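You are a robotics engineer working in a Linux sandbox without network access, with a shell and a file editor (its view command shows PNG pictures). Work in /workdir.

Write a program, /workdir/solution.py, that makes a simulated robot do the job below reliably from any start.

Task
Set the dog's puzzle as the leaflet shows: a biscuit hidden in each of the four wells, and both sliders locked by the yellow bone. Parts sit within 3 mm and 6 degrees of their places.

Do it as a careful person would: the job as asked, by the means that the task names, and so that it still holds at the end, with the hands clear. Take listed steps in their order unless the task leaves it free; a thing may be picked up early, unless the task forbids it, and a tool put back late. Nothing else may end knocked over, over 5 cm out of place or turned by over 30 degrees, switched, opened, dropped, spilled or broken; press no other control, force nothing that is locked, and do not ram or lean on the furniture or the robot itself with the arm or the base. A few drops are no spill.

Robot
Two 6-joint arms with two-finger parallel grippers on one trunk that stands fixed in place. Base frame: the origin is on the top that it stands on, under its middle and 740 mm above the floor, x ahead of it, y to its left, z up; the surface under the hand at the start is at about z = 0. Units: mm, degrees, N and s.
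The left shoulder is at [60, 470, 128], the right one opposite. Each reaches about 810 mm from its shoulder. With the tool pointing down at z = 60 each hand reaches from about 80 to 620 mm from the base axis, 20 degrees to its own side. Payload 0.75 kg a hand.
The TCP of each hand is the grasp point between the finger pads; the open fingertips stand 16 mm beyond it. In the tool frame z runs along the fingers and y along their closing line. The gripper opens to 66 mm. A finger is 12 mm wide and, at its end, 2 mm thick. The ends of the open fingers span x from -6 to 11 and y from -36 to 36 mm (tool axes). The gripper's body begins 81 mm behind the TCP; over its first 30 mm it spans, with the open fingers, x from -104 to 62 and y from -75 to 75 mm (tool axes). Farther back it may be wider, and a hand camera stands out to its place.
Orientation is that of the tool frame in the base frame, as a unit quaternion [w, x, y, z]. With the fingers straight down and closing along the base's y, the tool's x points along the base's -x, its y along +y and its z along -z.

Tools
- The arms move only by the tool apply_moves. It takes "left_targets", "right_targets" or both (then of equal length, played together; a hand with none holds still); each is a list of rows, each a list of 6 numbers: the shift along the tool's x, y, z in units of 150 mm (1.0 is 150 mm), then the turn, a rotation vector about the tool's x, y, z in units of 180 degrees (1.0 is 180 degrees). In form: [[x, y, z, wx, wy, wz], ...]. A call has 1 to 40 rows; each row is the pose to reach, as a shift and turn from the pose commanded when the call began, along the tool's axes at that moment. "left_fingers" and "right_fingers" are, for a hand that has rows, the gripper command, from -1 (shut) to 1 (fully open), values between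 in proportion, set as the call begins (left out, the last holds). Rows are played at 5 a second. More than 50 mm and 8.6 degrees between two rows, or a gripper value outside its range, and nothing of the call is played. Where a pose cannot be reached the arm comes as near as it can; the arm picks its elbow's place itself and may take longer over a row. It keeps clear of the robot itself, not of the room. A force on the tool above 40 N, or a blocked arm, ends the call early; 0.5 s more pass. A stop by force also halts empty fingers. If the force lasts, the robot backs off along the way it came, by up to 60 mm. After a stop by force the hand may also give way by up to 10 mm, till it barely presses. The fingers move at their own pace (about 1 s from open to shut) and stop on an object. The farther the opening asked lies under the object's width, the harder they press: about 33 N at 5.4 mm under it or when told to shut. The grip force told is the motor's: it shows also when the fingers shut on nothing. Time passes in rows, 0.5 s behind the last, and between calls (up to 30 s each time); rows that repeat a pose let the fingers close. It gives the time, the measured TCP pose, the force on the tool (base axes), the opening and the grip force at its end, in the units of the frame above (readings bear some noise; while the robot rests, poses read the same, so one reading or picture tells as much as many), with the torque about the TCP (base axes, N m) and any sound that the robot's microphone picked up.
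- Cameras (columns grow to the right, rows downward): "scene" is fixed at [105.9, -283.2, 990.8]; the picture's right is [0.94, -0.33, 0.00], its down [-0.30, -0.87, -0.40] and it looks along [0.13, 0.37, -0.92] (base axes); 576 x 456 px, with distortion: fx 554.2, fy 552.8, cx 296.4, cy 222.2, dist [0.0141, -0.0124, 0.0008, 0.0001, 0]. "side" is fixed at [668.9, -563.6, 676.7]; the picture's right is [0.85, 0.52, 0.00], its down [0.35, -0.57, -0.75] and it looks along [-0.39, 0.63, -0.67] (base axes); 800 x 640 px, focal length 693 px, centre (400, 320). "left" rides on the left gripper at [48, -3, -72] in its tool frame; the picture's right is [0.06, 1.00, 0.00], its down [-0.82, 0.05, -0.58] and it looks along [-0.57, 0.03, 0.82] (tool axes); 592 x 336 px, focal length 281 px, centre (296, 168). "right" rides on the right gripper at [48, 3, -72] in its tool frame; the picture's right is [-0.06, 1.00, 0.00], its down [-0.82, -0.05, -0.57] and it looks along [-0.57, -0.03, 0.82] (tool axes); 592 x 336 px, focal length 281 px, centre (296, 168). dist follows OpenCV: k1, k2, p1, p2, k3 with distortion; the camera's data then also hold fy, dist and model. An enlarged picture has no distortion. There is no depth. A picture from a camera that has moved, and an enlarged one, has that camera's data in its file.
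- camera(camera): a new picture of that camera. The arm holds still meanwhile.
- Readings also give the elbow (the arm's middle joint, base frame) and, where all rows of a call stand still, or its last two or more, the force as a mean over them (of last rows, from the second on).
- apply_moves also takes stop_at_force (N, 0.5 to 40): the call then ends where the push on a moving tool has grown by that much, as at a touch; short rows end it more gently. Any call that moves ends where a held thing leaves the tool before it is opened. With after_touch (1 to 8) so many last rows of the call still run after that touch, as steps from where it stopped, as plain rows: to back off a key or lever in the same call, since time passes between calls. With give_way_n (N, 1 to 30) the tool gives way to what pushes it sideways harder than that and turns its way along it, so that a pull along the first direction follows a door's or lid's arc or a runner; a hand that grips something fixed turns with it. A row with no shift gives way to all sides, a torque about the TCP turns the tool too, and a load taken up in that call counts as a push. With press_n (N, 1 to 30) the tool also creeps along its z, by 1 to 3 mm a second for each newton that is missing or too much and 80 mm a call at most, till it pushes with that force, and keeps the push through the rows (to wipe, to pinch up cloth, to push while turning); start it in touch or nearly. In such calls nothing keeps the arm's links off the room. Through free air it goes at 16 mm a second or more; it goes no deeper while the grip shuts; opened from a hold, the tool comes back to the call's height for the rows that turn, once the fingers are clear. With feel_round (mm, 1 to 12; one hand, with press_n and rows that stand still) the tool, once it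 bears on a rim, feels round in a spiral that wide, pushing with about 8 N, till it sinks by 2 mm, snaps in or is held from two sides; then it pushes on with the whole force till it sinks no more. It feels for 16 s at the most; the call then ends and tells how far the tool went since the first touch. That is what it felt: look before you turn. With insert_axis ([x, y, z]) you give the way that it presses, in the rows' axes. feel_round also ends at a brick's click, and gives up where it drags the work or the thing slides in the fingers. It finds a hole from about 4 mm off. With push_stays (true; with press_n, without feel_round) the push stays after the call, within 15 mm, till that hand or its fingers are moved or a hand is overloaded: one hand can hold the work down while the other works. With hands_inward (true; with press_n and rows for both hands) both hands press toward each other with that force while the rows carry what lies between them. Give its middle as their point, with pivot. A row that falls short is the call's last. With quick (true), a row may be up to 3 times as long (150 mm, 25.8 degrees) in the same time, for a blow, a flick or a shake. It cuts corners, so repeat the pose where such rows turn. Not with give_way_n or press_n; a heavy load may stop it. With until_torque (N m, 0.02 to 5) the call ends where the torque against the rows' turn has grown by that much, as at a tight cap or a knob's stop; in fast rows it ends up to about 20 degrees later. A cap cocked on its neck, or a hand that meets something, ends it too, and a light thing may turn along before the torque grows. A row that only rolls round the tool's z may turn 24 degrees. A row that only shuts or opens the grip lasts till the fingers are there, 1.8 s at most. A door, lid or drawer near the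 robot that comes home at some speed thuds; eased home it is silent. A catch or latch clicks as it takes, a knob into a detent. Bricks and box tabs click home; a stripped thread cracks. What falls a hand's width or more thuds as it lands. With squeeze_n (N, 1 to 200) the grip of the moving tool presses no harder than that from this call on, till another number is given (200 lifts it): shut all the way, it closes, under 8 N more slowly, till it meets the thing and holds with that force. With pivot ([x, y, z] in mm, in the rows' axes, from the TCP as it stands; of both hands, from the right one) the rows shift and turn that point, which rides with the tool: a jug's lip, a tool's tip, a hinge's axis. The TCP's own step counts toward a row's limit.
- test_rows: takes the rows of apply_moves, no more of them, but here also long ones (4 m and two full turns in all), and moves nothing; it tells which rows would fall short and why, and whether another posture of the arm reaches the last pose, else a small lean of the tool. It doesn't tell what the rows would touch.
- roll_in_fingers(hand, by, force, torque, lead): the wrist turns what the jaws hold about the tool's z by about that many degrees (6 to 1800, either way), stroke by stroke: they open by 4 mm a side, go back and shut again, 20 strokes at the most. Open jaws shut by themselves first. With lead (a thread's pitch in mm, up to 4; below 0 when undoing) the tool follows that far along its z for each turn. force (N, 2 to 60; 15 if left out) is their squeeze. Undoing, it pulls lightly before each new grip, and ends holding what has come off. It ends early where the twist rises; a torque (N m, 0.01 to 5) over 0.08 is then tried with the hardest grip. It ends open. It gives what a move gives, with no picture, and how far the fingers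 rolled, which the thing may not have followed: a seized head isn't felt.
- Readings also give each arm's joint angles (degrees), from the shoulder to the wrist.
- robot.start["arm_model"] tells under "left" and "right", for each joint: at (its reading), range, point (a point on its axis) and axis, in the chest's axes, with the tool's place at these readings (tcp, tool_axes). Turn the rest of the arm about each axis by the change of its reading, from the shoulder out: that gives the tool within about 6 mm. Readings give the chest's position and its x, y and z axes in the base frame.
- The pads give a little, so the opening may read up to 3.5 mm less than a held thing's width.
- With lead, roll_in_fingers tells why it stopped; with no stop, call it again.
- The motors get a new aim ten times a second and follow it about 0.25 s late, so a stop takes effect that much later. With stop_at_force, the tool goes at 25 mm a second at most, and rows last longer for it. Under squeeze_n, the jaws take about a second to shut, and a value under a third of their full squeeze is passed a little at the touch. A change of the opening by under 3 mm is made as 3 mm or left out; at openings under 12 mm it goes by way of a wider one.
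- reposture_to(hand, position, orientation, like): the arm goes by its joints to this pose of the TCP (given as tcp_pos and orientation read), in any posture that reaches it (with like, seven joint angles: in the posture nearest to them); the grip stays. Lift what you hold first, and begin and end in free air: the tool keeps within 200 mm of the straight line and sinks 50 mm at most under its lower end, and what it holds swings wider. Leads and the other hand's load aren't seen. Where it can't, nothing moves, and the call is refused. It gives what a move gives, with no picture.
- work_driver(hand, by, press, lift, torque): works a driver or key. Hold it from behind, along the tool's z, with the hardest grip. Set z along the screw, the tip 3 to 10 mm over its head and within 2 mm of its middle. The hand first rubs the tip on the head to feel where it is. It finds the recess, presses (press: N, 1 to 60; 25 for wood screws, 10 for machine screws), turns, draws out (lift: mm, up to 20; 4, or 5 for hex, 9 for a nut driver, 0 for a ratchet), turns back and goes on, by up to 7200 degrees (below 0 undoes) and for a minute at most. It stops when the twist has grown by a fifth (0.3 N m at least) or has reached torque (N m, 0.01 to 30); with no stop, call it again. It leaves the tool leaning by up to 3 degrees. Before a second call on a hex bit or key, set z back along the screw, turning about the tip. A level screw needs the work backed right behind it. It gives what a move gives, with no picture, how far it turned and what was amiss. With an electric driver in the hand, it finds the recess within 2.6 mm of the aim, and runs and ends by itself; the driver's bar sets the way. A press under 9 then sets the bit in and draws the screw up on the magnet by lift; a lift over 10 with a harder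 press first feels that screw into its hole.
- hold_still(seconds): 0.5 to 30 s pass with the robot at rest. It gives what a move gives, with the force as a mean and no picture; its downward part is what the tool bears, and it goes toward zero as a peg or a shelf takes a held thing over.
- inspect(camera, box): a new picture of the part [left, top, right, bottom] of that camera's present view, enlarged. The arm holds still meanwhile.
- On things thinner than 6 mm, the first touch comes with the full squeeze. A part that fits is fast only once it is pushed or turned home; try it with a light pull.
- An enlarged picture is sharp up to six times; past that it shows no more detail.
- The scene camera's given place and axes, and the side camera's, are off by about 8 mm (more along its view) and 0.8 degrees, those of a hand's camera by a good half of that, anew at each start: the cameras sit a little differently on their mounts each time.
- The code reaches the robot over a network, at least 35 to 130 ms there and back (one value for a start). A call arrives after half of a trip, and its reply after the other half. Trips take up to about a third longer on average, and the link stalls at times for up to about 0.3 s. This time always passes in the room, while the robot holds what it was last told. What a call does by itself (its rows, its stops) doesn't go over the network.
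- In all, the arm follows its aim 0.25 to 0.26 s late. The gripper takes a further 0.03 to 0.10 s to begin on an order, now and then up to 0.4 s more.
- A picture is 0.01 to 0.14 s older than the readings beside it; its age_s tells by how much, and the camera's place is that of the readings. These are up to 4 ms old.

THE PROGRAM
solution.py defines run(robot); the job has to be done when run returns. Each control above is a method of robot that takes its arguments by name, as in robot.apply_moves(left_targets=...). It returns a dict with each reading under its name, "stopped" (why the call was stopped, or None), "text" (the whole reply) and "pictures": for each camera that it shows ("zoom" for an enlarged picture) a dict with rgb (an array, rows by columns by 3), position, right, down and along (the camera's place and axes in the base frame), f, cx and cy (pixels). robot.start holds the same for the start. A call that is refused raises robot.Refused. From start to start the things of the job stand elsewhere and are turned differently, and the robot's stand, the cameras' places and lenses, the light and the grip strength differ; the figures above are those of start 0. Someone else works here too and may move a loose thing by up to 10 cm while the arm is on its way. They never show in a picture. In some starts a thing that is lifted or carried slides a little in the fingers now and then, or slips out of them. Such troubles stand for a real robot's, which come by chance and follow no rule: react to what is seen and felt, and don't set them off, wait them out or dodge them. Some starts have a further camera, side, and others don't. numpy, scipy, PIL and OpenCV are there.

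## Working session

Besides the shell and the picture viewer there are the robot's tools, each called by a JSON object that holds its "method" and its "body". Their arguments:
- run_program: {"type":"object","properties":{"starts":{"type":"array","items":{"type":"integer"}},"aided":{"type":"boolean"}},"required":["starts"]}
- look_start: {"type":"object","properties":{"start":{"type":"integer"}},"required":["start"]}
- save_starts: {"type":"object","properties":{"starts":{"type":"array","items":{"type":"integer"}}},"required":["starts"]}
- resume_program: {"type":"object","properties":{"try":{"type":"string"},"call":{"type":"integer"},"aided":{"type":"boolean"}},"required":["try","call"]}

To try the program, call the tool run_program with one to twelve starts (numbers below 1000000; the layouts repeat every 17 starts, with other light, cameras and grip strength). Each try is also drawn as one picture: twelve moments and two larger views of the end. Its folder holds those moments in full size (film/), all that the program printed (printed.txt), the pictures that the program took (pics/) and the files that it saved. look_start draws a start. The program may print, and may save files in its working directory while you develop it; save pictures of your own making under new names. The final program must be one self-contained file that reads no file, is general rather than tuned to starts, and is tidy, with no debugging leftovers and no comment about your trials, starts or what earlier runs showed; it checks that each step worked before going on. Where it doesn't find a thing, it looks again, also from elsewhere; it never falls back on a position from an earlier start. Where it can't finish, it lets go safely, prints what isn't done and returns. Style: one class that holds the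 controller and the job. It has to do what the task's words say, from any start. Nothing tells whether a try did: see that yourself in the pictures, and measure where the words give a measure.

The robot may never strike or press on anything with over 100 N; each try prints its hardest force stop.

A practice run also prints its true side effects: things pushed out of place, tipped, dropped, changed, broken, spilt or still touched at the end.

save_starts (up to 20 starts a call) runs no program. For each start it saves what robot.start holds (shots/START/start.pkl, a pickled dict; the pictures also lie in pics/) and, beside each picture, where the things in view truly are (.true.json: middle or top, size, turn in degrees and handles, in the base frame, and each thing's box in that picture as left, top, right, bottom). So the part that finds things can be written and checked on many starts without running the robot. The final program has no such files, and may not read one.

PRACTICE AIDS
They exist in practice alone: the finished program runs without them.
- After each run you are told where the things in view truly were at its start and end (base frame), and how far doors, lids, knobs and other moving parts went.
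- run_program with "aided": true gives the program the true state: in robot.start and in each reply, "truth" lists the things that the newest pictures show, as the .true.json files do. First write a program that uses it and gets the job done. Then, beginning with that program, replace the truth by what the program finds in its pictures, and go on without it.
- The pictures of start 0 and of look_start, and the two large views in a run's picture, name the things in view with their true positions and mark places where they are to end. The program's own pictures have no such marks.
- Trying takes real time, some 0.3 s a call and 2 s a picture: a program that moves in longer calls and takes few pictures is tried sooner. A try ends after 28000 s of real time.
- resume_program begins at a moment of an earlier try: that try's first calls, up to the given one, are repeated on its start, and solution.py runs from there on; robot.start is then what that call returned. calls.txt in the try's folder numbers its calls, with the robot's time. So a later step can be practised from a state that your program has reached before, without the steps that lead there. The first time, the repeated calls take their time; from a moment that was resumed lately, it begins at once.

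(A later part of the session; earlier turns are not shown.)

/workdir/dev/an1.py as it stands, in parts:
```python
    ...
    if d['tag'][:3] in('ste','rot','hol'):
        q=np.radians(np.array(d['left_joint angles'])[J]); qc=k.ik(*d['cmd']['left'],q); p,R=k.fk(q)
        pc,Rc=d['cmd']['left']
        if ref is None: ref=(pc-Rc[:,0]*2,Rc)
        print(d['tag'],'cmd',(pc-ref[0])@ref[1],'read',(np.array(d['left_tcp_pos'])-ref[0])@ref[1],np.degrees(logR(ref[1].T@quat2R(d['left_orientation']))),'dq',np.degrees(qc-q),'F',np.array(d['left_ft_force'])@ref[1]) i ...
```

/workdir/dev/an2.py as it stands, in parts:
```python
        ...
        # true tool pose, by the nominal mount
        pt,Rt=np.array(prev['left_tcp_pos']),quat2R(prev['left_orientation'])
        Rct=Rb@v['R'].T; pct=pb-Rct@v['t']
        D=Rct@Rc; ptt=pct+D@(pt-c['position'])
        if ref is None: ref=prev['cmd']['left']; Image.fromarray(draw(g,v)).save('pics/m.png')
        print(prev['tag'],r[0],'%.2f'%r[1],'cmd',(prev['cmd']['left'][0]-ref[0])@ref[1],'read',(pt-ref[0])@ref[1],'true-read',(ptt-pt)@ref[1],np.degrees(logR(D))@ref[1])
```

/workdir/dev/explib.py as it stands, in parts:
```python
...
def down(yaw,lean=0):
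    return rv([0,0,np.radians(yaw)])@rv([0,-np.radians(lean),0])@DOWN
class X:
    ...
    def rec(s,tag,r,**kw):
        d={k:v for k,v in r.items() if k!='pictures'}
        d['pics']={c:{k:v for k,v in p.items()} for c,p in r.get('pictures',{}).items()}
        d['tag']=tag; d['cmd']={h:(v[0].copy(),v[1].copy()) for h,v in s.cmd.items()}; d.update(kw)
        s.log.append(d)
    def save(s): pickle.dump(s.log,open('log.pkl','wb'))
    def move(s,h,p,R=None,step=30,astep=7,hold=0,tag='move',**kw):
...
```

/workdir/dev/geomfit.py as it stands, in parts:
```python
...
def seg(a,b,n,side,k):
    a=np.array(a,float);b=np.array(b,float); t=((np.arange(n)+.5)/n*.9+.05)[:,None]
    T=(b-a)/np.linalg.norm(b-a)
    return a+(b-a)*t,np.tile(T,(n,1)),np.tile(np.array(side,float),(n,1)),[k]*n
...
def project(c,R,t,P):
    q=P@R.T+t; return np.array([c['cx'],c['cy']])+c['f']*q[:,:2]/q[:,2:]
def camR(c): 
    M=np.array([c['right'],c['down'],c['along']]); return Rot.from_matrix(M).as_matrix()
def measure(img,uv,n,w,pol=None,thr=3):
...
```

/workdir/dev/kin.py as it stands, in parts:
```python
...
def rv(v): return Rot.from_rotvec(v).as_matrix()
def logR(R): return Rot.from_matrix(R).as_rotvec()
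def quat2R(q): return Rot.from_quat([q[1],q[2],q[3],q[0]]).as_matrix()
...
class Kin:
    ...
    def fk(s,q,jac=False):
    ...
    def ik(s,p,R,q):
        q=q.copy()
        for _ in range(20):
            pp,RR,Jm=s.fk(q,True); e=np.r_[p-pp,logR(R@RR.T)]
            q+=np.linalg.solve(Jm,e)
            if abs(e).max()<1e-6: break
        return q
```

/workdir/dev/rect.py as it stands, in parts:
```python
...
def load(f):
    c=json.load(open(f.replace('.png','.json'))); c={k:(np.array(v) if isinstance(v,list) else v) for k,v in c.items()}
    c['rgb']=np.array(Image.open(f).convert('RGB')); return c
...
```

```bash
cd /workdir; cat > dev/an3.py <<'E'
import sys; sys.path.insert(0,'dev')
from kin import *
import pickle, cv2
log=pickle.load(open('runs/006_start12/log.pkl','rb')); k=Kin(log[0],'left')
def readq(k,d,h):
    q0=np.radians(np.array(d[h+'_joint angles'])[J]); p,R,Jm=k.fk(q0,True)
    e=np.r_[np.array(d[h+'_tcp_pos'])-p,logR(quat2R(d[h+'_orientation'])@R.T)]
    W=np.r_[[1/.05]*3,[1/np.radians(.04)]*3]; A=np.vstack([Jm*W[:,None],np.eye(6)/np.radians(.03)])
    return q0+np.linalg.lstsq(A,np.r_[e*W,np.zeros(6)],rcond=None)[0],Jm,e
img=np.full((900,1500,3),255,np.uint8)
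np.set_printoptions(precision=2,suppress=True,linewidth=200)
for j in range(6):
    D=[]
    for d in log:
        if d['tag']==f'j{j}':
            q,Jm,e=readq(k,d,'left'); qc=k.ik(*d['cmd']['left'],q)
            tau=Jm.T@np.r_[d['left_ft_force'],np.array(d['left_moment'])*1000]/1000
            D.append((np.degrees(qc[j]),np.degrees(q[j]),tau[j],*e[:3],*np.degrees(e[3:])))
    D=np.array(D); dq=D[:,0]-D[:,1]; a=np.polyfit(dq,D[:,2],1)
    print(j,'tau/deg',a[0],'zero at',-a[1]/a[0],'res',np.std(D[:,2]-np.polyval(a,dq)),'range',dq.min(),dq.max(),'fk err',D[:,3:].mean(0),D[:,3:].std(0))
    o=np.array([(j%3)*500+250,(j//3)*450+225]); c=D[:,:2].mean(0); s=400/np.ptp(D[:,0])
    P=(o+(D[:,:2]-c)*[s,-s]).astype(np.int32); cv2.polylines(img,[P],False,(200,0,0))
    for p in P: cv2.circle(img,tuple(map(int,p)),2,(0,0,255),-1)
    cv2.putText(img,f'j{j+1} span {np.ptp(D[:,0]):.1f}',(int(o[0]-200),int(o[1]-200)),0,.6,(0,0,0))
cv2.imwrite('pics/m.png',img)
E
python3 dev/an3.py
```

```text
0 tau/deg -1.1290609090711619 zero at -0.013539275297246177 res 0.3152952570255246 range -0.2593069713930518 0.31564536959332656 fk err [-0.23 -0.1  -0.09  0.02  0.02  0.01] [0.29 0.21 0.29 0.06 0.08 0.05]
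1 tau/deg -0.6262176170475422 zero at -0.4217372469964287 res 0.8924600826643829 range -2.307768859117015 0.4560018228255025 fk err [-0.14 -0.12 -0.02  0.02  0.   -0.03] [0.23 0.22 0.28 0.06 0.07 0.04]
2 tau/deg -3.9150185386452496 zero at 0.6376104491964424 res 2.8291860888312717 range -0.04480284027343373 0.7877596417742438 fk err [-0.32 -0.22 -0.03  0.   -0.   -0.03] [0.25 0.19 0.3  0.06 0.06 0.04]
3 tau/deg -0.40981003346681655 zero at 0.17210503082257864 res 0.11077456005038445 range -0.3067941129780133 0.5975396844490373 fk err [ 0.06 -0.17  0.09 -0.02 -0.01  0.05] [0.18 0.19 0.35 0.08 0.04 0.05]
4 tau/deg -1.4242708333162188 zero at -0.8580528981232309 res 1.016825257414405 range -1.3666579693958454 -0.39661214506637066 fk err [-0.02 -0.07 -0.01  0.   -0.02  0.04] [0.23 0.22 0.36 0.06 0.06 0.07]
5 tau/deg -0.0843625879766945 zero at -0.019149539657581933 res 0.029727814739919364 range -0.4752885672153302 0.3162682064504472 fk err [-0.2  -0.15  0.22 -0.01 -0.04 -0.02] [0.29 0.19 0.22 0.05 0.05 0.05]
```

View /workdir/pics/m.png

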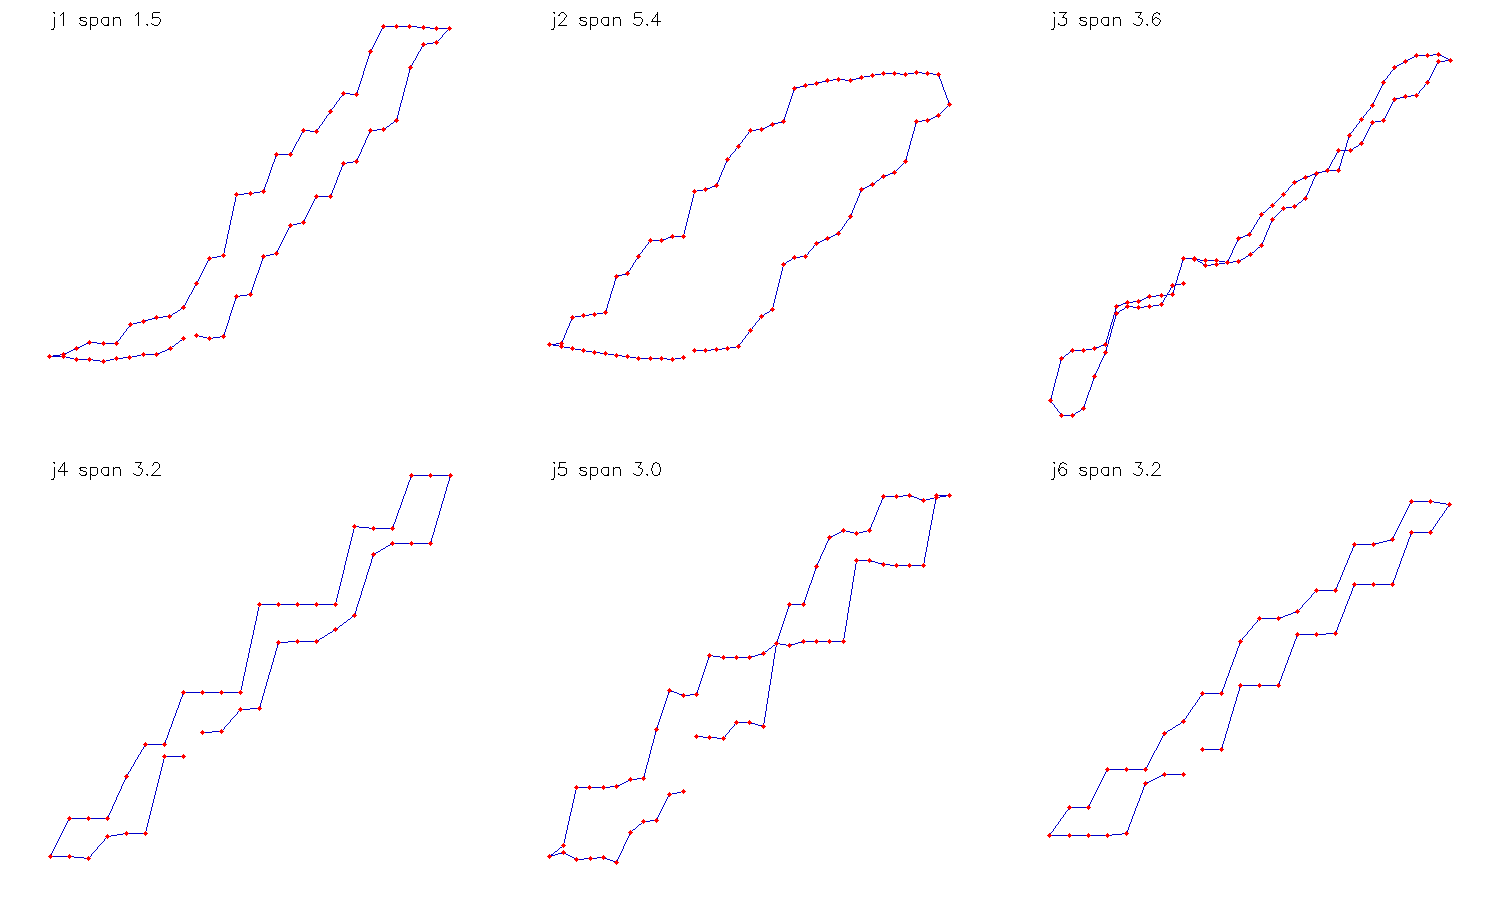

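```bash
cd /workdir; cat >> dev/an3.py <<'E'
np.set_printoptions(precision=2,suppress=True,linewidth=200,sign=' ',floatmode='fixed')
for j,n in((2,44),(3,22),(1,30)):
  for d in [d for d in log if d['tag']==f'j{j}'][:n]:
    q,Jm,e=readq(k,d,'left'); qc=k.ik(*d['cmd']['left'],q)
    tau=Jm.T@np.r_[d['left_ft_force'],np.array(d['left_moment'])*1000]/1000
    print(j,'%.2f %.2f'%(np.degrees(qc[j]),np.degrees(q[j])),np.degrees(qc-q),tau)
E
python3 dev/an3.py | tail -n +7
```

```text
2 72.88 72.61 [ 0.04 -0.17  0.26  0.09 -0.75 -0.05] [ 0.23  0.46  2.70  0.12  1.90 -0.00]
2 72.98 72.60 [ 0.03 -0.18  0.38  0.08 -0.74 -0.06] [-0.35  0.55  2.90 -0.10  2.01  0.02]
2 73.08 72.60 [ 0.03 -0.18  0.48  0.08 -0.74 -0.06] [-0.01  0.20  1.43  0.05  1.04  0.02]
2 73.18 72.58 [ 0.04 -0.20  0.60  0.09 -0.79 -0.05] [-0.08 -0.04  0.60 -0.01  0.32 -0.05]
2 73.28 72.59 [ 0.03 -0.22  0.69  0.10 -0.82 -0.06] [-0.09 -1.03 -1.40 -0.03 -0.63 -0.02]
2 73.38 72.66 [ 0.04 -0.21  0.72  0.10 -0.79 -0.05] [-0.21 -2.33 -2.70 -0.05 -0.84 -0.03]
2 73.48 72.74 [ 0.04 -0.22  0.74  0.10 -0.74 -0.05] [-0.18 -2.19 -2.11 -0.04 -0.60  0.01]
2 73.58 72.97 [ 0.02 -0.22  0.61  0.09 -0.71 -0.06] [-0.60 -2.26 -2.98 -0.23 -1.10 -0.01]
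2 73.68 73.07 [ 0.02 -0.26  0.61  0.10 -0.70 -0.06] [ 0.12 -0.74  0.22  0.09  0.53 -0.01]
2 73.78 73.09 [ 0.03 -0.26  0.69  0.11 -0.70 -0.06] [ 0.80 -2.35 -2.77  0.35 -0.92 -0.02]
2 73.88 73.16 [ 0.03 -0.25  0.72  0.11 -0.67 -0.06] [-0.11 -2.00 -2.47 -0.03 -0.98 -0.01]
2 73.98 73.39 [ 0.02 -0.21  0.59  0.10 -0.72 -0.06] [-0.21 -1.72 -2.67  0.01 -1.12  0.03]
2 74.08 73.41 [ 0.01 -0.22  0.67  0.09 -0.72 -0.06] [ 0.49 -1.72 -2.31  0.19 -0.99 -0.05]
2 74.18 73.59 [ 0.04 -0.24  0.59  0.10 -0.72 -0.06] [ 0.11 -0.59 -0.56  0.11 -0.16  0.05]
2 74.28 73.59 [ 0.04 -0.26  0.69  0.10 -0.74 -0.05] [-0.04 -1.62 -2.48 -0.03 -1.05 -0.02]
2 74.38 73.65 [ 0.05 -0.26  0.73  0.08 -0.73 -0.05] [-0.32 -2.08 -2.65 -0.08 -1.09  0.06]
2 74.48 73.84 [ 0.05 -0.29  0.63  0.10 -0.70 -0.05] [-0.16 -1.54 -2.62 -0.03 -1.20  0.03]
2 74.58 73.86 [ 0.05 -0.30  0.72  0.10 -0.69 -0.05] [ 0.01 -1.78 -2.82  0.05 -1.48 -0.02]
2 74.68 74.05 [ 0.06 -0.30  0.63  0.09 -0.71 -0.05] [ 0.28 -1.77 -2.72  0.12 -1.25  0.03]
2 74.78 74.07 [ 0.05 -0.31  0.71  0.09 -0.71 -0.05] [ 0.13 -0.75 -0.82  0.09 -0.42  0.02]
2 74.88 74.09 [ 0.04 -0.32  0.79  0.12 -0.72 -0.06] [-0.20 -1.84 -2.04 -0.09 -0.67 -0.02]
2 74.98 74.20 [ 0.03 -0.33  0.77  0.10 -0.72 -0.06] [-0.06 -1.61 -2.40  0.01 -1.11 -0.01]
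2 75.08 74.39 [ 0.03 -0.30  0.69  0.08 -0.71 -0.05] [ 0.31 -1.06 -2.34  0.12 -1.29 -0.02]
2 75.18 74.40 [ 0.04 -0.32  0.78  0.09 -0.74 -0.05] [ 0.13 -1.38 -1.81  0.08 -0.90  0.01]
2 75.08 74.46 [ 0.03 -0.30  0.62  0.09 -0.72 -0.06] [-0.29 -0.15  0.69 -0.09  0.42 -0.00]
2 74.98 74.45 [ 0.05 -0.35  0.53  0.10 -0.81 -0.05] [ 0.42  0.13  1.02  0.22  0.53 -0.01]
2 74.88 74.45 [ 0.05 -0.35  0.43  0.10 -0.81 -0.05] [-0.18  0.64  1.42  0.00  0.62  0.01]
2 74.78 74.39 [ 0.01 -0.35  0.39  0.09 -1.12 -0.06] [ 0.22  1.94  4.58  0.13  2.57 -0.01]
2 74.68 74.34 [ 0.02 -0.36  0.34  0.08 -1.11 -0.06] [ 0.06  1.96  4.39  0.11  2.40  0.03]
2 74.58 74.20 [ 0.06 -0.38  0.38  0.12 -1.12 -0.05] [-0.22  2.56  4.87 -0.02  2.44  0.02]
2 74.48 74.00 [ 0.01 -0.39  0.48  0.18 -1.22 -0.07] [ 0.09  1.88  4.81  0.09  2.77  0.03]
2 74.38 73.87 [ 0.01 -0.36  0.51  0.14 -1.30 -0.07] [ 0.25  1.78  4.67  0.21  2.66  0.03]
2 74.28 73.73 [-0.01 -0.38  0.55  0.16 -1.35 -0.07] [-0.07  2.19  4.77  0.04  2.60  0.03]
2 74.18 73.41 [ 0.01 -0.40  0.77  0.14 -1.33 -0.07] [-0.02  1.53  4.68  0.08  2.94  0.03]
2 74.08 73.41 [ 0.01 -0.39  0.66  0.14 -1.26 -0.07] [-0.01  0.31  1.52  0.05  1.28 -0.02]
2 73.98 73.38 [ 0.00 -0.41  0.59  0.16 -1.24 -0.07] [-0.26  1.40  3.17 -0.07  1.89 -0.00]
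2 73.88 73.34 [-0.01 -0.42  0.53  0.18 -1.25 -0.08] [-0.02  0.85  2.80  0.04  1.85  0.02]
2 73.78 73.30 [-0.02 -0.44  0.47  0.17 -1.23 -0.08] [ 0.41  0.91  3.26  0.22  2.18 -0.00]
2 73.68 73.20 [-0.02 -0.44  0.48  0.16 -1.21 -0.08] [ 0.05  1.95  4.58  0.05  2.58  0.01]
2 73.58 73.10 [-0.01 -0.48  0.48  0.16 -1.25 -0.07] [-0.16  1.88  4.44  0.00  2.52  0.01]
2 73.48 73.01 [ 0.02 -0.45  0.47  0.16 -1.25 -0.06] [-0.07  1.94  4.57  0.04  2.57  0.03]
2 73.38 72.83 [-0.01 -0.48  0.55  0.17 -1.27 -0.08] [ 0.01  1.86  4.70  0.10  2.73  0.02]
2 73.28 72.80 [-0.01 -0.48  0.48  0.17 -1.26 -0.08] [ 0.35  1.67  4.29  0.21  2.69  0.01]
2 73.18 72.59 [-0.01 -0.52  0.59  0.15 -1.24 -0.07] [ 0.05  0.90  1.88  0.07  1.13  0.03]
3 0.15 -0.11 [-0.02 -0.54  0.37  0.25 -0.46 -0.04] [ 0.07 -1.31 -3.13 -0.04 -1.98  0.01]
3 0.30 -0.10 [-0.01 -0.51  0.30  0.39 -0.51 -0.07] [-0.35  0.08 -0.40 -0.22 -0.59  0.02]
3 0.45 0.08 [ 0.01 -0.53  0.33  0.37 -0.57 -0.05] [-0.01  0.21  0.70 -0.09  0.28  0.00]
3 0.60 0.08 [ 0.00 -0.54  0.37  0.51 -0.76 -0.05] [-0.30  0.68  1.27 -0.24  0.48 -0.03]
3 0.75 0.61 [-0.02 -0.57  0.40  0.14 -0.79 -0.08] [-0.23 -0.72 -0.97 -0.17 -0.27 -0.02]
3 0.90 0.61 [-0.03 -0.56  0.36  0.29 -0.74 -0.09] [ 0.29 -0.41 -0.81  0.06 -0.31  0.02]
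3 1.05 0.61 [-0.03 -0.54  0.32  0.43 -0.70 -0.09] [-0.47 -1.03 -1.62 -0.28 -0.63  0.00]
3 1.20 0.71 [-0.03 -0.56  0.33  0.48 -0.67 -0.08] [ 0.29 -1.26 -1.90  0.06 -0.99  0.00]
3 1.35 0.82 [ 0.00 -0.51  0.28  0.52 -0.94 -0.06] [-0.03  1.57  3.37 -0.12  1.77 -0.01]
3 1.50 1.30 [-0.02 -0.53  0.33  0.20 -0.99  0.04] [ 0.05 -0.57 -0.32 -0.07  0.13 -0.00]
3 1.65 1.38 [ 0.00 -0.54  0.31  0.26 -0.98  0.06] [ 0.01 -0.91 -1.08 -0.04 -0.29  0.04]
3 1.80 1.38 [ 0.01 -0.53  0.30  0.41 -0.99  0.06] [ 0.04 -0.73 -1.10 -0.01 -0.36 -0.00]
3 1.95 1.38 [ 0.01 -0.54  0.29  0.56 -0.99  0.06] [ 0.01 -0.64 -1.36 -0.04 -0.64  0.01]
3 2.10 1.92 [ 0.01 -0.57  0.33  0.18 -0.97  0.04] [-0.03  0.54  0.88 -0.12  0.52 -0.00]
3 1.95 1.92 [ 0.01 -0.57  0.35  0.03 -0.97  0.04] [ 0.29  1.64  3.40  0.11  1.88  0.00]
3 1.80 1.92 [ 0.00 -0.56  0.36 -0.13 -0.97  0.03] [ 0.05  0.69  1.33  0.06  0.73  0.03]
3 1.65 1.50 [-0.03 -0.57  0.36  0.14 -0.92  0.03] [-0.14  0.74  1.36 -0.02  0.84  0.00]
3 1.50 1.50 [-0.03 -0.56  0.37 -0.01 -0.91  0.03] [ 0.62  1.16  3.04  0.26  1.80  0.06]
3 1.35 1.52 [ 0.03 -0.58  0.41 -0.17 -0.93  0.02] [ 0.80  0.58  2.01  0.35  1.15  0.02]
3 1.20 0.90 [ 0.09 -0.57  0.42  0.29 -0.92 -0.06] [-0.49 -0.23 -0.66 -0.21 -0.35 -0.01]
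3 1.05 0.91 [ 0.08 -0.56  0.41  0.14 -0.92 -0.07] [ 0.59  0.69  1.42  0.16  0.87 -0.02]
3 0.90 0.91 [ 0.08 -0.56  0.41 -0.01 -0.92 -0.07] [-0.30 -0.72 -0.97 -0.04 -0.33  0.00]
1 28.04 28.13 [ 0.18 -0.09 -0.14  0.21 -0.75 -0.05] [ 0.12  1.57  4.13  0.03  2.39 -0.02]
1 28.19 28.14 [ 0.18  0.05 -0.10  0.21 -0.81 -0.05] [-0.38  0.24  1.93 -0.14  1.42 -0.02]
1 28.34 28.15 [ 0.17  0.20 -0.09  0.21 -0.80 -0.05] [ 0.42 -0.25  1.48  0.18  1.47 -0.04]
1 28.49 28.16 [ 0.09  0.33 -0.09  0.19 -0.67 -0.16] [-0.14 -0.44  1.66 -0.08  1.77 -0.03]
1 28.64 28.19 [ 0.07  0.46 -0.10  0.18 -0.63 -0.17] [ 0.05 -0.49  1.18  0.03  1.28 -0.03]
1 28.79 28.41 [ 0.08  0.39 -0.05  0.21 -0.59 -0.15] [-0.28 -0.02  1.90 -0.11  1.73 -0.00]
1 28.94 28.60 [ 0.05  0.34 -0.05  0.21 -0.64 -0.16] [-0.47  0.02  2.06 -0.19  1.82 -0.01]
1 29.09 28.69 [ 0.09  0.40 -0.03  0.19 -0.45 -0.14] [-0.09 -0.87  0.65 -0.00  1.19 -0.01]
1 29.24 29.30 [ 0.04 -0.05  0.23  0.17 -1.00 -0.16] [-0.09  1.58  5.02 -0.03  3.14  0.01]
1 29.39 29.39 [-0.03  0.00  0.29  0.20 -1.04 -0.18] [-0.48  1.07  4.18 -0.19  2.80 -0.05]
1 29.54 29.41 [-0.04  0.14  0.31  0.20 -1.02 -0.19] [-0.36 -0.09  1.25 -0.18  1.27 -0.01]
1 29.69 29.58 [-0.01  0.11  0.31  0.17 -0.82 -0.18] [-0.32 -0.36  1.33 -0.17  1.50 -0.02]
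1 29.84 29.65 [ 0.00  0.20  0.27  0.18 -0.72 -0.17] [-0.60 -1.60 -0.45 -0.22  0.63 -0.01]
1 29.99 29.71 [-0.01  0.28  0.30  0.18 -0.63 -0.18] [ 0.17 -1.46 -0.55  0.05  0.49 -0.03]
1 30.14 29.95 [-0.03  0.19  0.25  0.20 -0.51 -0.19] [-0.55  0.12  2.14 -0.24  1.58 -0.03]
1 30.29 30.31 [-0.06 -0.02  0.28  0.22 -1.01 -0.26] [-0.04  0.37  3.11 -0.01  2.42 -0.03]
1 30.44 30.38 [-0.06  0.07  0.35  0.22 -1.04 -0.26] [ 0.15  0.62  2.67  0.09  2.00  0.01]
1 30.59 30.48 [-0.05  0.11  0.38  0.21 -0.74 -0.26] [-0.02 -0.46  1.08 -0.01  1.33 -0.00]
1 30.74 30.54 [-0.06  0.20  0.39  0.21 -0.63 -0.26] [ 0.30 -0.87  0.22  0.16  0.71 -0.01]
1 30.89 30.69 [-0.03  0.21  0.35  0.21 -0.47 -0.25] [-0.62 -0.84  0.61 -0.27  0.85  0.01]
1 31.04 31.22 [-0.06 -0.18  0.37  0.22 -0.82 -0.26] [ 0.06  0.81  3.72  0.08  2.60  0.02]
1 31.19 31.24 [-0.05 -0.05  0.39  0.19 -0.72 -0.26] [-0.15 -2.13 -1.96 -0.02 -0.34  0.02]
1 31.34 31.31 [-0.05  0.03  0.42  0.21 -0.60 -0.26] [ 0.31 -2.12 -1.64  0.17 -0.08 -0.00]
1 31.49 31.45 [-0.02  0.04  0.37  0.20 -0.55 -0.25] [ 0.23  0.10  2.71  0.09  2.06  0.01]
1 31.34 31.86 [-0.02 -0.51  0.59  0.21 -0.82 -0.25] [ 0.01 -0.57 -0.37  0.06  0.10  0.06]
1 31.19 31.88 [-0.03 -0.68  0.60  0.22 -0.84 -0.25] [-0.08  0.58  1.19  0.05  0.67  0.03]
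1 31.04 31.89 [-0.01 -0.84  0.63  0.21 -1.00 -0.24] [-0.04  0.89  2.44  0.01  1.36 -0.01]
1 30.89 31.86 [-0.04 -0.97  0.64  0.21 -1.13 -0.26] [ 0.06  1.43  2.26  0.11  0.94  0.03]
1 30.74 31.88 [-0.04 -1.13  0.60  0.22 -0.91 -0.25] [-0.21 -0.49 -2.35 -0.02 -1.52 -0.03]
1 30.59 31.88 [-0.03 -1.29  0.59  0.22 -0.92 -0.25] [-0.17 -0.89 -3.66 -0.00 -2.43 -0.03]
```

```bash
cd /workdir; cat >> dev/explib.py <<'E'
    def path(s,h,poses,tag='path',**kw):
        p0,R0=s.cmd[h]
        rows=[list(R0.T@(p-p0)/150)+list(logR(R0.T@R)/np.pi) for p,R in poses]
        if 'fingers' in kw: kw[h+'_fingers']=kw.pop('fingers')
        r=s.r.apply_moves(**{h+'_targets':rows},**kw)
        s.cmd[h]=poses[-1]; s.last=r; s.rec(tag,r,hand=h)
        if r['stopped']: print('STOP',r['text'])
        return r
E
cat dev/explib.py dev/kin.py > solution.py; cat >> solution.py <<'E'
def run(robot):
    x=X(robot); rng=np.random.default_rng(0)
    k=Kin(robot.start,'left')
    x.move('right',[200,-450,280])
    for ip,(c,yaw) in enumerate((([290,40,90],-63),([300,-35,90],-20),([200,150,90],-110))):
        c=np.array(c,float); R=down(yaw)
        x.move('left',c+[0,0,60],R); r=x.move('left',c,R)
        q0=k.ik(c,R,np.radians(np.array(r['left_joint angles'])[J]))
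        for proc in 'ABCDEF':
            for n in range(11):
                p=c+np.r_[rng.uniform(-1.5,1.5,2),0]; q=k.ik(p,R,q0); up=np.array([0,0,1.])
                jp=lambda d:k.fk(q+np.radians(d))
                if proc=='A': poses=[(p+up*35,R),(p+up*35,R),(p+up*17,R),(p,R)]
                if proc=='B': poses=[(p+up*35,R),(p+up*35,R)]+[(p+up*z,R) for z in(25,17,11,6,3,0)]
                d=np.array([1.,-3.5,1.5,1.5,2,1.5])
                if proc=='C': poses=[jp(d),jp(d),jp(d*.5),jp(d*0)]
                if proc=='D': poses=[jp(d),jp(d),jp(d*0)]
                if proc=='E': poses=[jp(d),jp(d)]+[jp(d*f) for f in(.75,.5,.25,0)]
                if proc=='F':
                    e=np.array([1.,0,1.5,1.5,2,1.5]); u=np.array([0,-3.5,0,0,0,0])
                    poses=[jp(u+e),jp(u-e*.8),jp(u*.8+e*.6),jp(u*.6-e*.45),jp(u*.4+e*.3),jp(u*.2-e*.15),jp(0*e)]
                x.path('left',poses,tag=f'{ip}{proc}')
    x.save()
E
cat > dev/an4.py <<'E'
import sys; sys.path.insert(0,'dev')
from kin import *
import pickle
np.set_printoptions(precision=2,suppress=True,linewidth=200,sign=' ',floatmode='fixed')
log=pickle.load(open(sys.argv[1]+'/log.pkl','rb')); k=Kin(log[0],'left')
tags=[]
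for d in log:
    if d['tag'][0].isdigit() and d['tag'] not in tags: tags.append(d['tag'])
for t in tags:
    E=[]
    for d in [d for d in log if d['tag']==t][1:]:
        p,R=d['cmd']['left']; u=(p-k.pt[1])*[1,1,0]; u/=np.linalg.norm(u); B=np.array([u,[-u[1],u[0],0],[0,0,1]])
        q=np.radians(np.array(d['left_joint angles'])[J])
        E.append(np.r_[B@(d['left_tcp_pos']-p),B@np.degrees(logR(quat2R(d['left_orientation'])@R.T)),np.degrees(k.ik(p,R,q)-q)])
    E=np.array(E); print(t,'mean',E.mean(0)[:6],'dq',E.mean(0)[6:],'std',E.std(0)[:6])
E
```

```text
(no output)
```

{"method": "run_program", "body": {"starts": [12], "aided": true}}

```text
start 12: the program ran to its end; ended at 356 s after 205 calls; force stops 0; side effects: none; picture: runs/007_start12/film.png
truly, at the start (base frame, mm): dog puzzle board middle [295.0, 9.0, 21.0], turned -174.0 degrees; dog biscuit middle [180.0, 155.0, 8.0], turned -140.0 degrees; dog biscuit middle [254.0, 338.0, 8.0], turned -41.0 degrees; dog biscuit middle [251.0, 205.0, 8.0], turned -80.0 degrees; dog biscuit middle [289.0, 280.0, 8.0], turned 64.0 degrees; blue slider middle [505.0, 149.0, 18.0], turned -60.0 degrees; blue slider middle [253.0, -388.0, 18.0], turned -45.0 degrees; yellow bone block middle [286.0, -164.0, 17.0], turned 7.0 degrees; red round cover middle [485.0, -65.0, 26.0], turned 178.0 degrees; green square cover middle [416.0, 348.0, 20.0], turned -142.0 degrees; leaflet middle [673.0, -35.0, 133.0], turned -88.0 degrees
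truly, at the end (base frame, mm): dog puzzle board middle [295.0, 9.0, 21.0], turned -174.0 degrees; dog biscuit middle [180.0, 155.0, 8.0], turned -140.0 degrees; dog biscuit middle [254.0, 338.0, 8.0], turned -41.0 degrees; dog biscuit middle [251.0, 205.0, 8.0], turned -80.0 degrees; dog biscuit middle [289.0, 280.0, 8.0], turned 64.0 degrees; blue slider middle [505.0, 149.0, 18.0], turned -60.0 degrees; blue slider middle [253.0, -388.0, 18.0], turned -45.0 degrees; yellow bone block middle [286.0, -164.0, 17.0], turned 7.0 degrees; red round cover middle [485.0, -65.0, 26.0], turned 178.0 degrees; green square cover middle [416.0, 348.0, 20.0], turned -142.0 degrees
```

```bash
cd /workdir; python3 dev/an4.py $(ls -d runs/*_start12 | tail -1)
```

```text
0A mean [-0.23  0.53  4.41  0.21  0.39  0.00] dq [ 0.01 -0.04  0.88  0.20 -1.28 -0.05] std [ 0.95  1.24  1.78  0.04  0.17  0.04]
0B mean [-0.27  0.54  2.57  0.20  0.53 -0.01] dq [ 0.01 -0.18  0.79  0.20 -1.14 -0.02] std [ 0.93  0.57  2.21  0.04  0.21  0.04]
0C mean [-4.58 -0.77  1.88 -0.04  0.87  0.05] dq [-0.02  0.40 -0.31 -0.05 -0.97 -0.05] std [ 0.85  0.54  1.23  0.09  0.18  0.13]
0D mean [-5.30  1.00  1.32 -0.00  0.98 -0.02] dq [ 0.14  0.46 -0.53  0.02 -0.92  0.17] std [ 0.92  1.78  1.13  0.11  0.12  0.12]
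0E mean [-4.61 -0.98  1.38  0.05  0.92  0.07] dq [-0.10  0.35 -0.34  0.05 -0.95 -0.18] std [ 0.62  0.45  0.94  0.16  0.14  0.08]
0F mean [-1.23  0.74  3.39  0.25  0.23 -0.01] dq [ 0.02  0.27  0.18  0.24 -0.69 -0.02] std [ 1.48  0.70  1.48  0.09  0.20  0.07]
1A mean [ -1.82  -0.93 -14.77   0.24   2.33  -0.09] dq [-0.15 -2.30  1.44  0.23 -1.48 -0.07] std [ 1.06  1.07  4.84  0.03  0.41  0.06]
1B mean [ -1.70   0.45 -12.24   0.24   2.12  -0.11] dq [-0.01 -2.02  1.41  0.23 -1.50  0.08] std [ 0.77  0.87  3.80  0.03  0.37  0.06]
1C mean [-3.28 -1.21  0.75  0.08  1.16 -0.02] dq [-0.11 -0.20  0.51  0.05 -1.41 -0.09] std [ 0.93  0.67  0.95  0.16  0.15  0.18]
1D mean [-4.68 -0.42  0.22  0.07  1.05 -0.07] dq [-0.05  0.34 -0.61  0.06 -0.79 -0.01] std [ 1.01  1.07  1.20  0.11  0.32  0.05]
1E mean [-3.17 -0.93  0.38  0.13  0.95 -0.15] dq [-0.13 -0.02  0.09  0.14 -1.01  0.05] std [ 0.86  0.79  1.12  0.09  0.28  0.04]
1F mean [-1.27  0.56  3.07  0.26  0.25 -0.13] dq [-0.00  0.16  0.27  0.25 -0.70  0.12] std [ 0.93  1.06  1.83  0.04  0.22  0.05]
2A mean [-0.82  0.90  7.46  0.13 -0.10 -0.10] dq [ 0.11  0.89  0.45  0.16 -1.15  0.11] std [ 0.86  1.15  1.00  0.03  0.04  0.03]
2B mean [-0.69  0.48  6.42  0.06 -0.20 -0.09] dq [ 0.05  0.82  0.34  0.16 -0.93  0.05] std [ 0.87  0.31  0.59  0.04  0.05  0.05]
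2C mean [-5.78 -0.79  2.82  0.07  0.75  0.08] dq [-0.11  0.75 -0.39  0.05 -1.15 -0.27] std [ 1.03  0.83  0.40  0.06  0.10  0.18]
2D mean [-6.52 -0.64  2.60  0.08  0.78  0.02] dq [-0.13  0.89 -0.60  0.09 -1.05 -0.18] std [ 0.68  1.05  0.98  0.12  0.14  0.13]
2E mean [-5.84 -0.50  2.44  0.09  0.72  0.02] dq [-0.09  0.80 -0.51  0.11 -1.00 -0.19] std [ 0.42  0.58  0.42  0.12  0.18  0.05]
2F mean [-2.34  1.44  4.58  0.24  0.06 -0.03] dq [ 0.12  0.77 -0.04  0.27 -0.79  0.05] std [ 1.06  0.66  1.31  0.08  0.26  0.09]
```

```bash
cd /workdir; cat > dev/fingfit.py <<'E'
import sys; sys.path.insert(0,'dev')
from geomfit import *
from kin import *
import glob
np.set_printoptions(precision=2,suppress=True,linewidth=200,sign=' ',floatmode='fixed')
F0=dict(ya=0,th=2,ox=.3,oy=.3,ix=0,iy=.03,zb=16,xb=-6)
def fmodel(g,w):
    g=type('o',(),g); E=[]
    for s in(1,-1):
        y=w/2+g.ya; A=np.array([6,s*y,16]); B=np.array([g.xb,s*y,g.zb]); C=np.array([6,s*(y+g.th),16])
        E.append(seg(A,B,8,[0,-s,0],'tip')); E.append(seg(A,C,2,[1,0,1],'top'))
        E.append(seg(C,C+22*np.array([g.ox,s*g.oy,-1]),25,[1,s,0],'outer'))
        E.append(seg(B,B+50*np.array([g.ix,s*g.iy,-1]),25,[0,-s,0],'inner'))
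    return [np.concatenate([e[i] for e in E]) for i in range(4)]
def mv(g,v,R,t,w):
    P,T,N,K=fmodel(g,v['w']); c=v['c']
    uv=project(c,R,t,P); tt=project(c,R,t,P+T*.1)-uv; tt/=np.linalg.norm(tt,axis=1)[:,None]; n=np.stack([tt[:,1],-tt[:,0]],1)
    n*=np.sign(((project(c,R,t,P+N*.1)-uv)*n).sum(1))[:,None]
    off,ok=measure(v['img'],uv,n,w,np.ones(len(P)),15); ok&=(uv[:,0]>3)&(uv[:,0]<589)&(uv[:,1]<333)
    return np.where(ok)[0],(uv+n*off[:,None])[ok],n[ok]
views=[];cams=[]
for run in sorted(glob.glob('runs/005_*')):
    log=pickle.load(open(run+'/log.pkl','rb'))
    for h in('left','right'):
        c=log[0]['pics'][h]; Rt=quat2R(log[0][h+'_orientation']); R=camR(c)@Rt; p=Rt.T@(c['position']-log[0][h+'_tcp_pos'])
        cams.append([R,-R@p,R.copy(),p])
        for i,d in enumerate(log):
            if d['tag']=='picfing' and d['cam']==h:
                c=d['pics'][h]; views.append(dict(c=c,w=log[i-1][h+'_width'],k=len(cams)-1,img=gaussian_filter(np.minimum(c['rgb'].astype(float),110),(.7,.7,0))))
g=dict(F0); keys=list(g)
for it,w in enumerate([30,24,18,14,10,8,6,4,3,3,2]):
    ms=[mv(g,v,*cams[v['k']][:2],w) for v in views]
    def un(x):
        y=x[len(keys):].reshape(-1,6)
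        return {k:g[k]+x[j] for j,k in enumerate(keys)},[[c[0]@rv(e[:3]/100),c[1]+e[3:],c[2],c[3]] for c,e in zip(cams,y)]
    def f(x):
        gg,cs=un(x)
        return np.concatenate([((project(v['c'],*cs[v['k']][:2],fmodel(gg,v['w'])[0][i])-m)*n).sum(1) for v,(i,m,n) in zip(views,ms)]+[np.degrees(logR(c[2].T@c[0]))*(1 if it>5 else 5) for c in cs]+[[(gg[k]-F0[k])*(.3 if it>5 else 10) for k in('ya','th','zb','xb')]])
    r=least_squares(f,np.zeros(len(keys)+6*len(cams)),loss='cauchy',f_scale=max(.5,w/4),max_nfev=8); g,cams=un(r.x)
print(np.median(abs(r.fun)),{k:round(float(x),3) for k,x in g.items()})
for c in cams: print(c[3],-c[0].T@c[1]-c[3],np.degrees(logR(c[2].T@c[0])))
W=Image.new('RGB',(592*3,336*2))
for j,v in enumerate(views[:6]):
    im=v['c']['rgb'].copy()
    for p in project(v['c'],*cams[v['k']][:2],fmodel(g,v['w'])[0]): cv2.circle(im,(int((p[0]-.5)*16),int((p[1]-.5)*16)),16,(255,0,0),-1,cv2.LINE_AA,4)
    W.paste(Image.fromarray(im),((j%3)*592,(j//3)*336))
W.save('pics/m.png')
pickle.dump(cams,open('dev/cams.pkl','wb'))
E
time python3 dev/fingfit.py
```

```text
0.11903168579923858 {'ya': -0.02, 'th': 1.581, 'ox': 0.192, 'oy': 0.463, 'ix': -0.36, 'iy': 0.1, 'zb': 15.939, 'xb': -3.942}
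[ 47.68  -2.72 -72.04] [-4.56 -3.03  0.88] [ 0.06 -0.46  0.45]
[ 46.47   2.29 -71.16] [ 3.69  1.02 -9.59] [-0.05 -0.51 -0.46]
[ 47.83  -2.83 -71.74] [ 1.37 -2.82  0.93] [-0.05  0.24  0.05]
[ 47.03   1.67 -71.74] [-4.66  0.47 -4.03] [-0.47  0.18 -0.60]
[ 47.37  -3.42 -71.85] [-3.01  0.08  1.42] [ 0.20  0.31  0.24]
[ 46.66   3.71 -71.46] [ 2.34  2.08 -3.07] [-0.52 -0.12 -0.37]
[ 46.11  -2.87 -69.84] [  3.55  -5.43 -11.50] [ 0.41 -0.22  0.12]
[ 48.33   3.64 -71.66] [-2.31  0.51  1.56] [ 0.15  0.00  0.09]
[ 46.93  -2.92 -71.94] [ 1.16 -3.30 -2.08] [ 0.66  0.05 -0.22]
[ 48.47   3.33 -71.86] [-1.44  2.43  2.81] [-0.35  0.18 -0.11]
real	0m20.803s
user	0m25.336s
sys	0m0.323s
```

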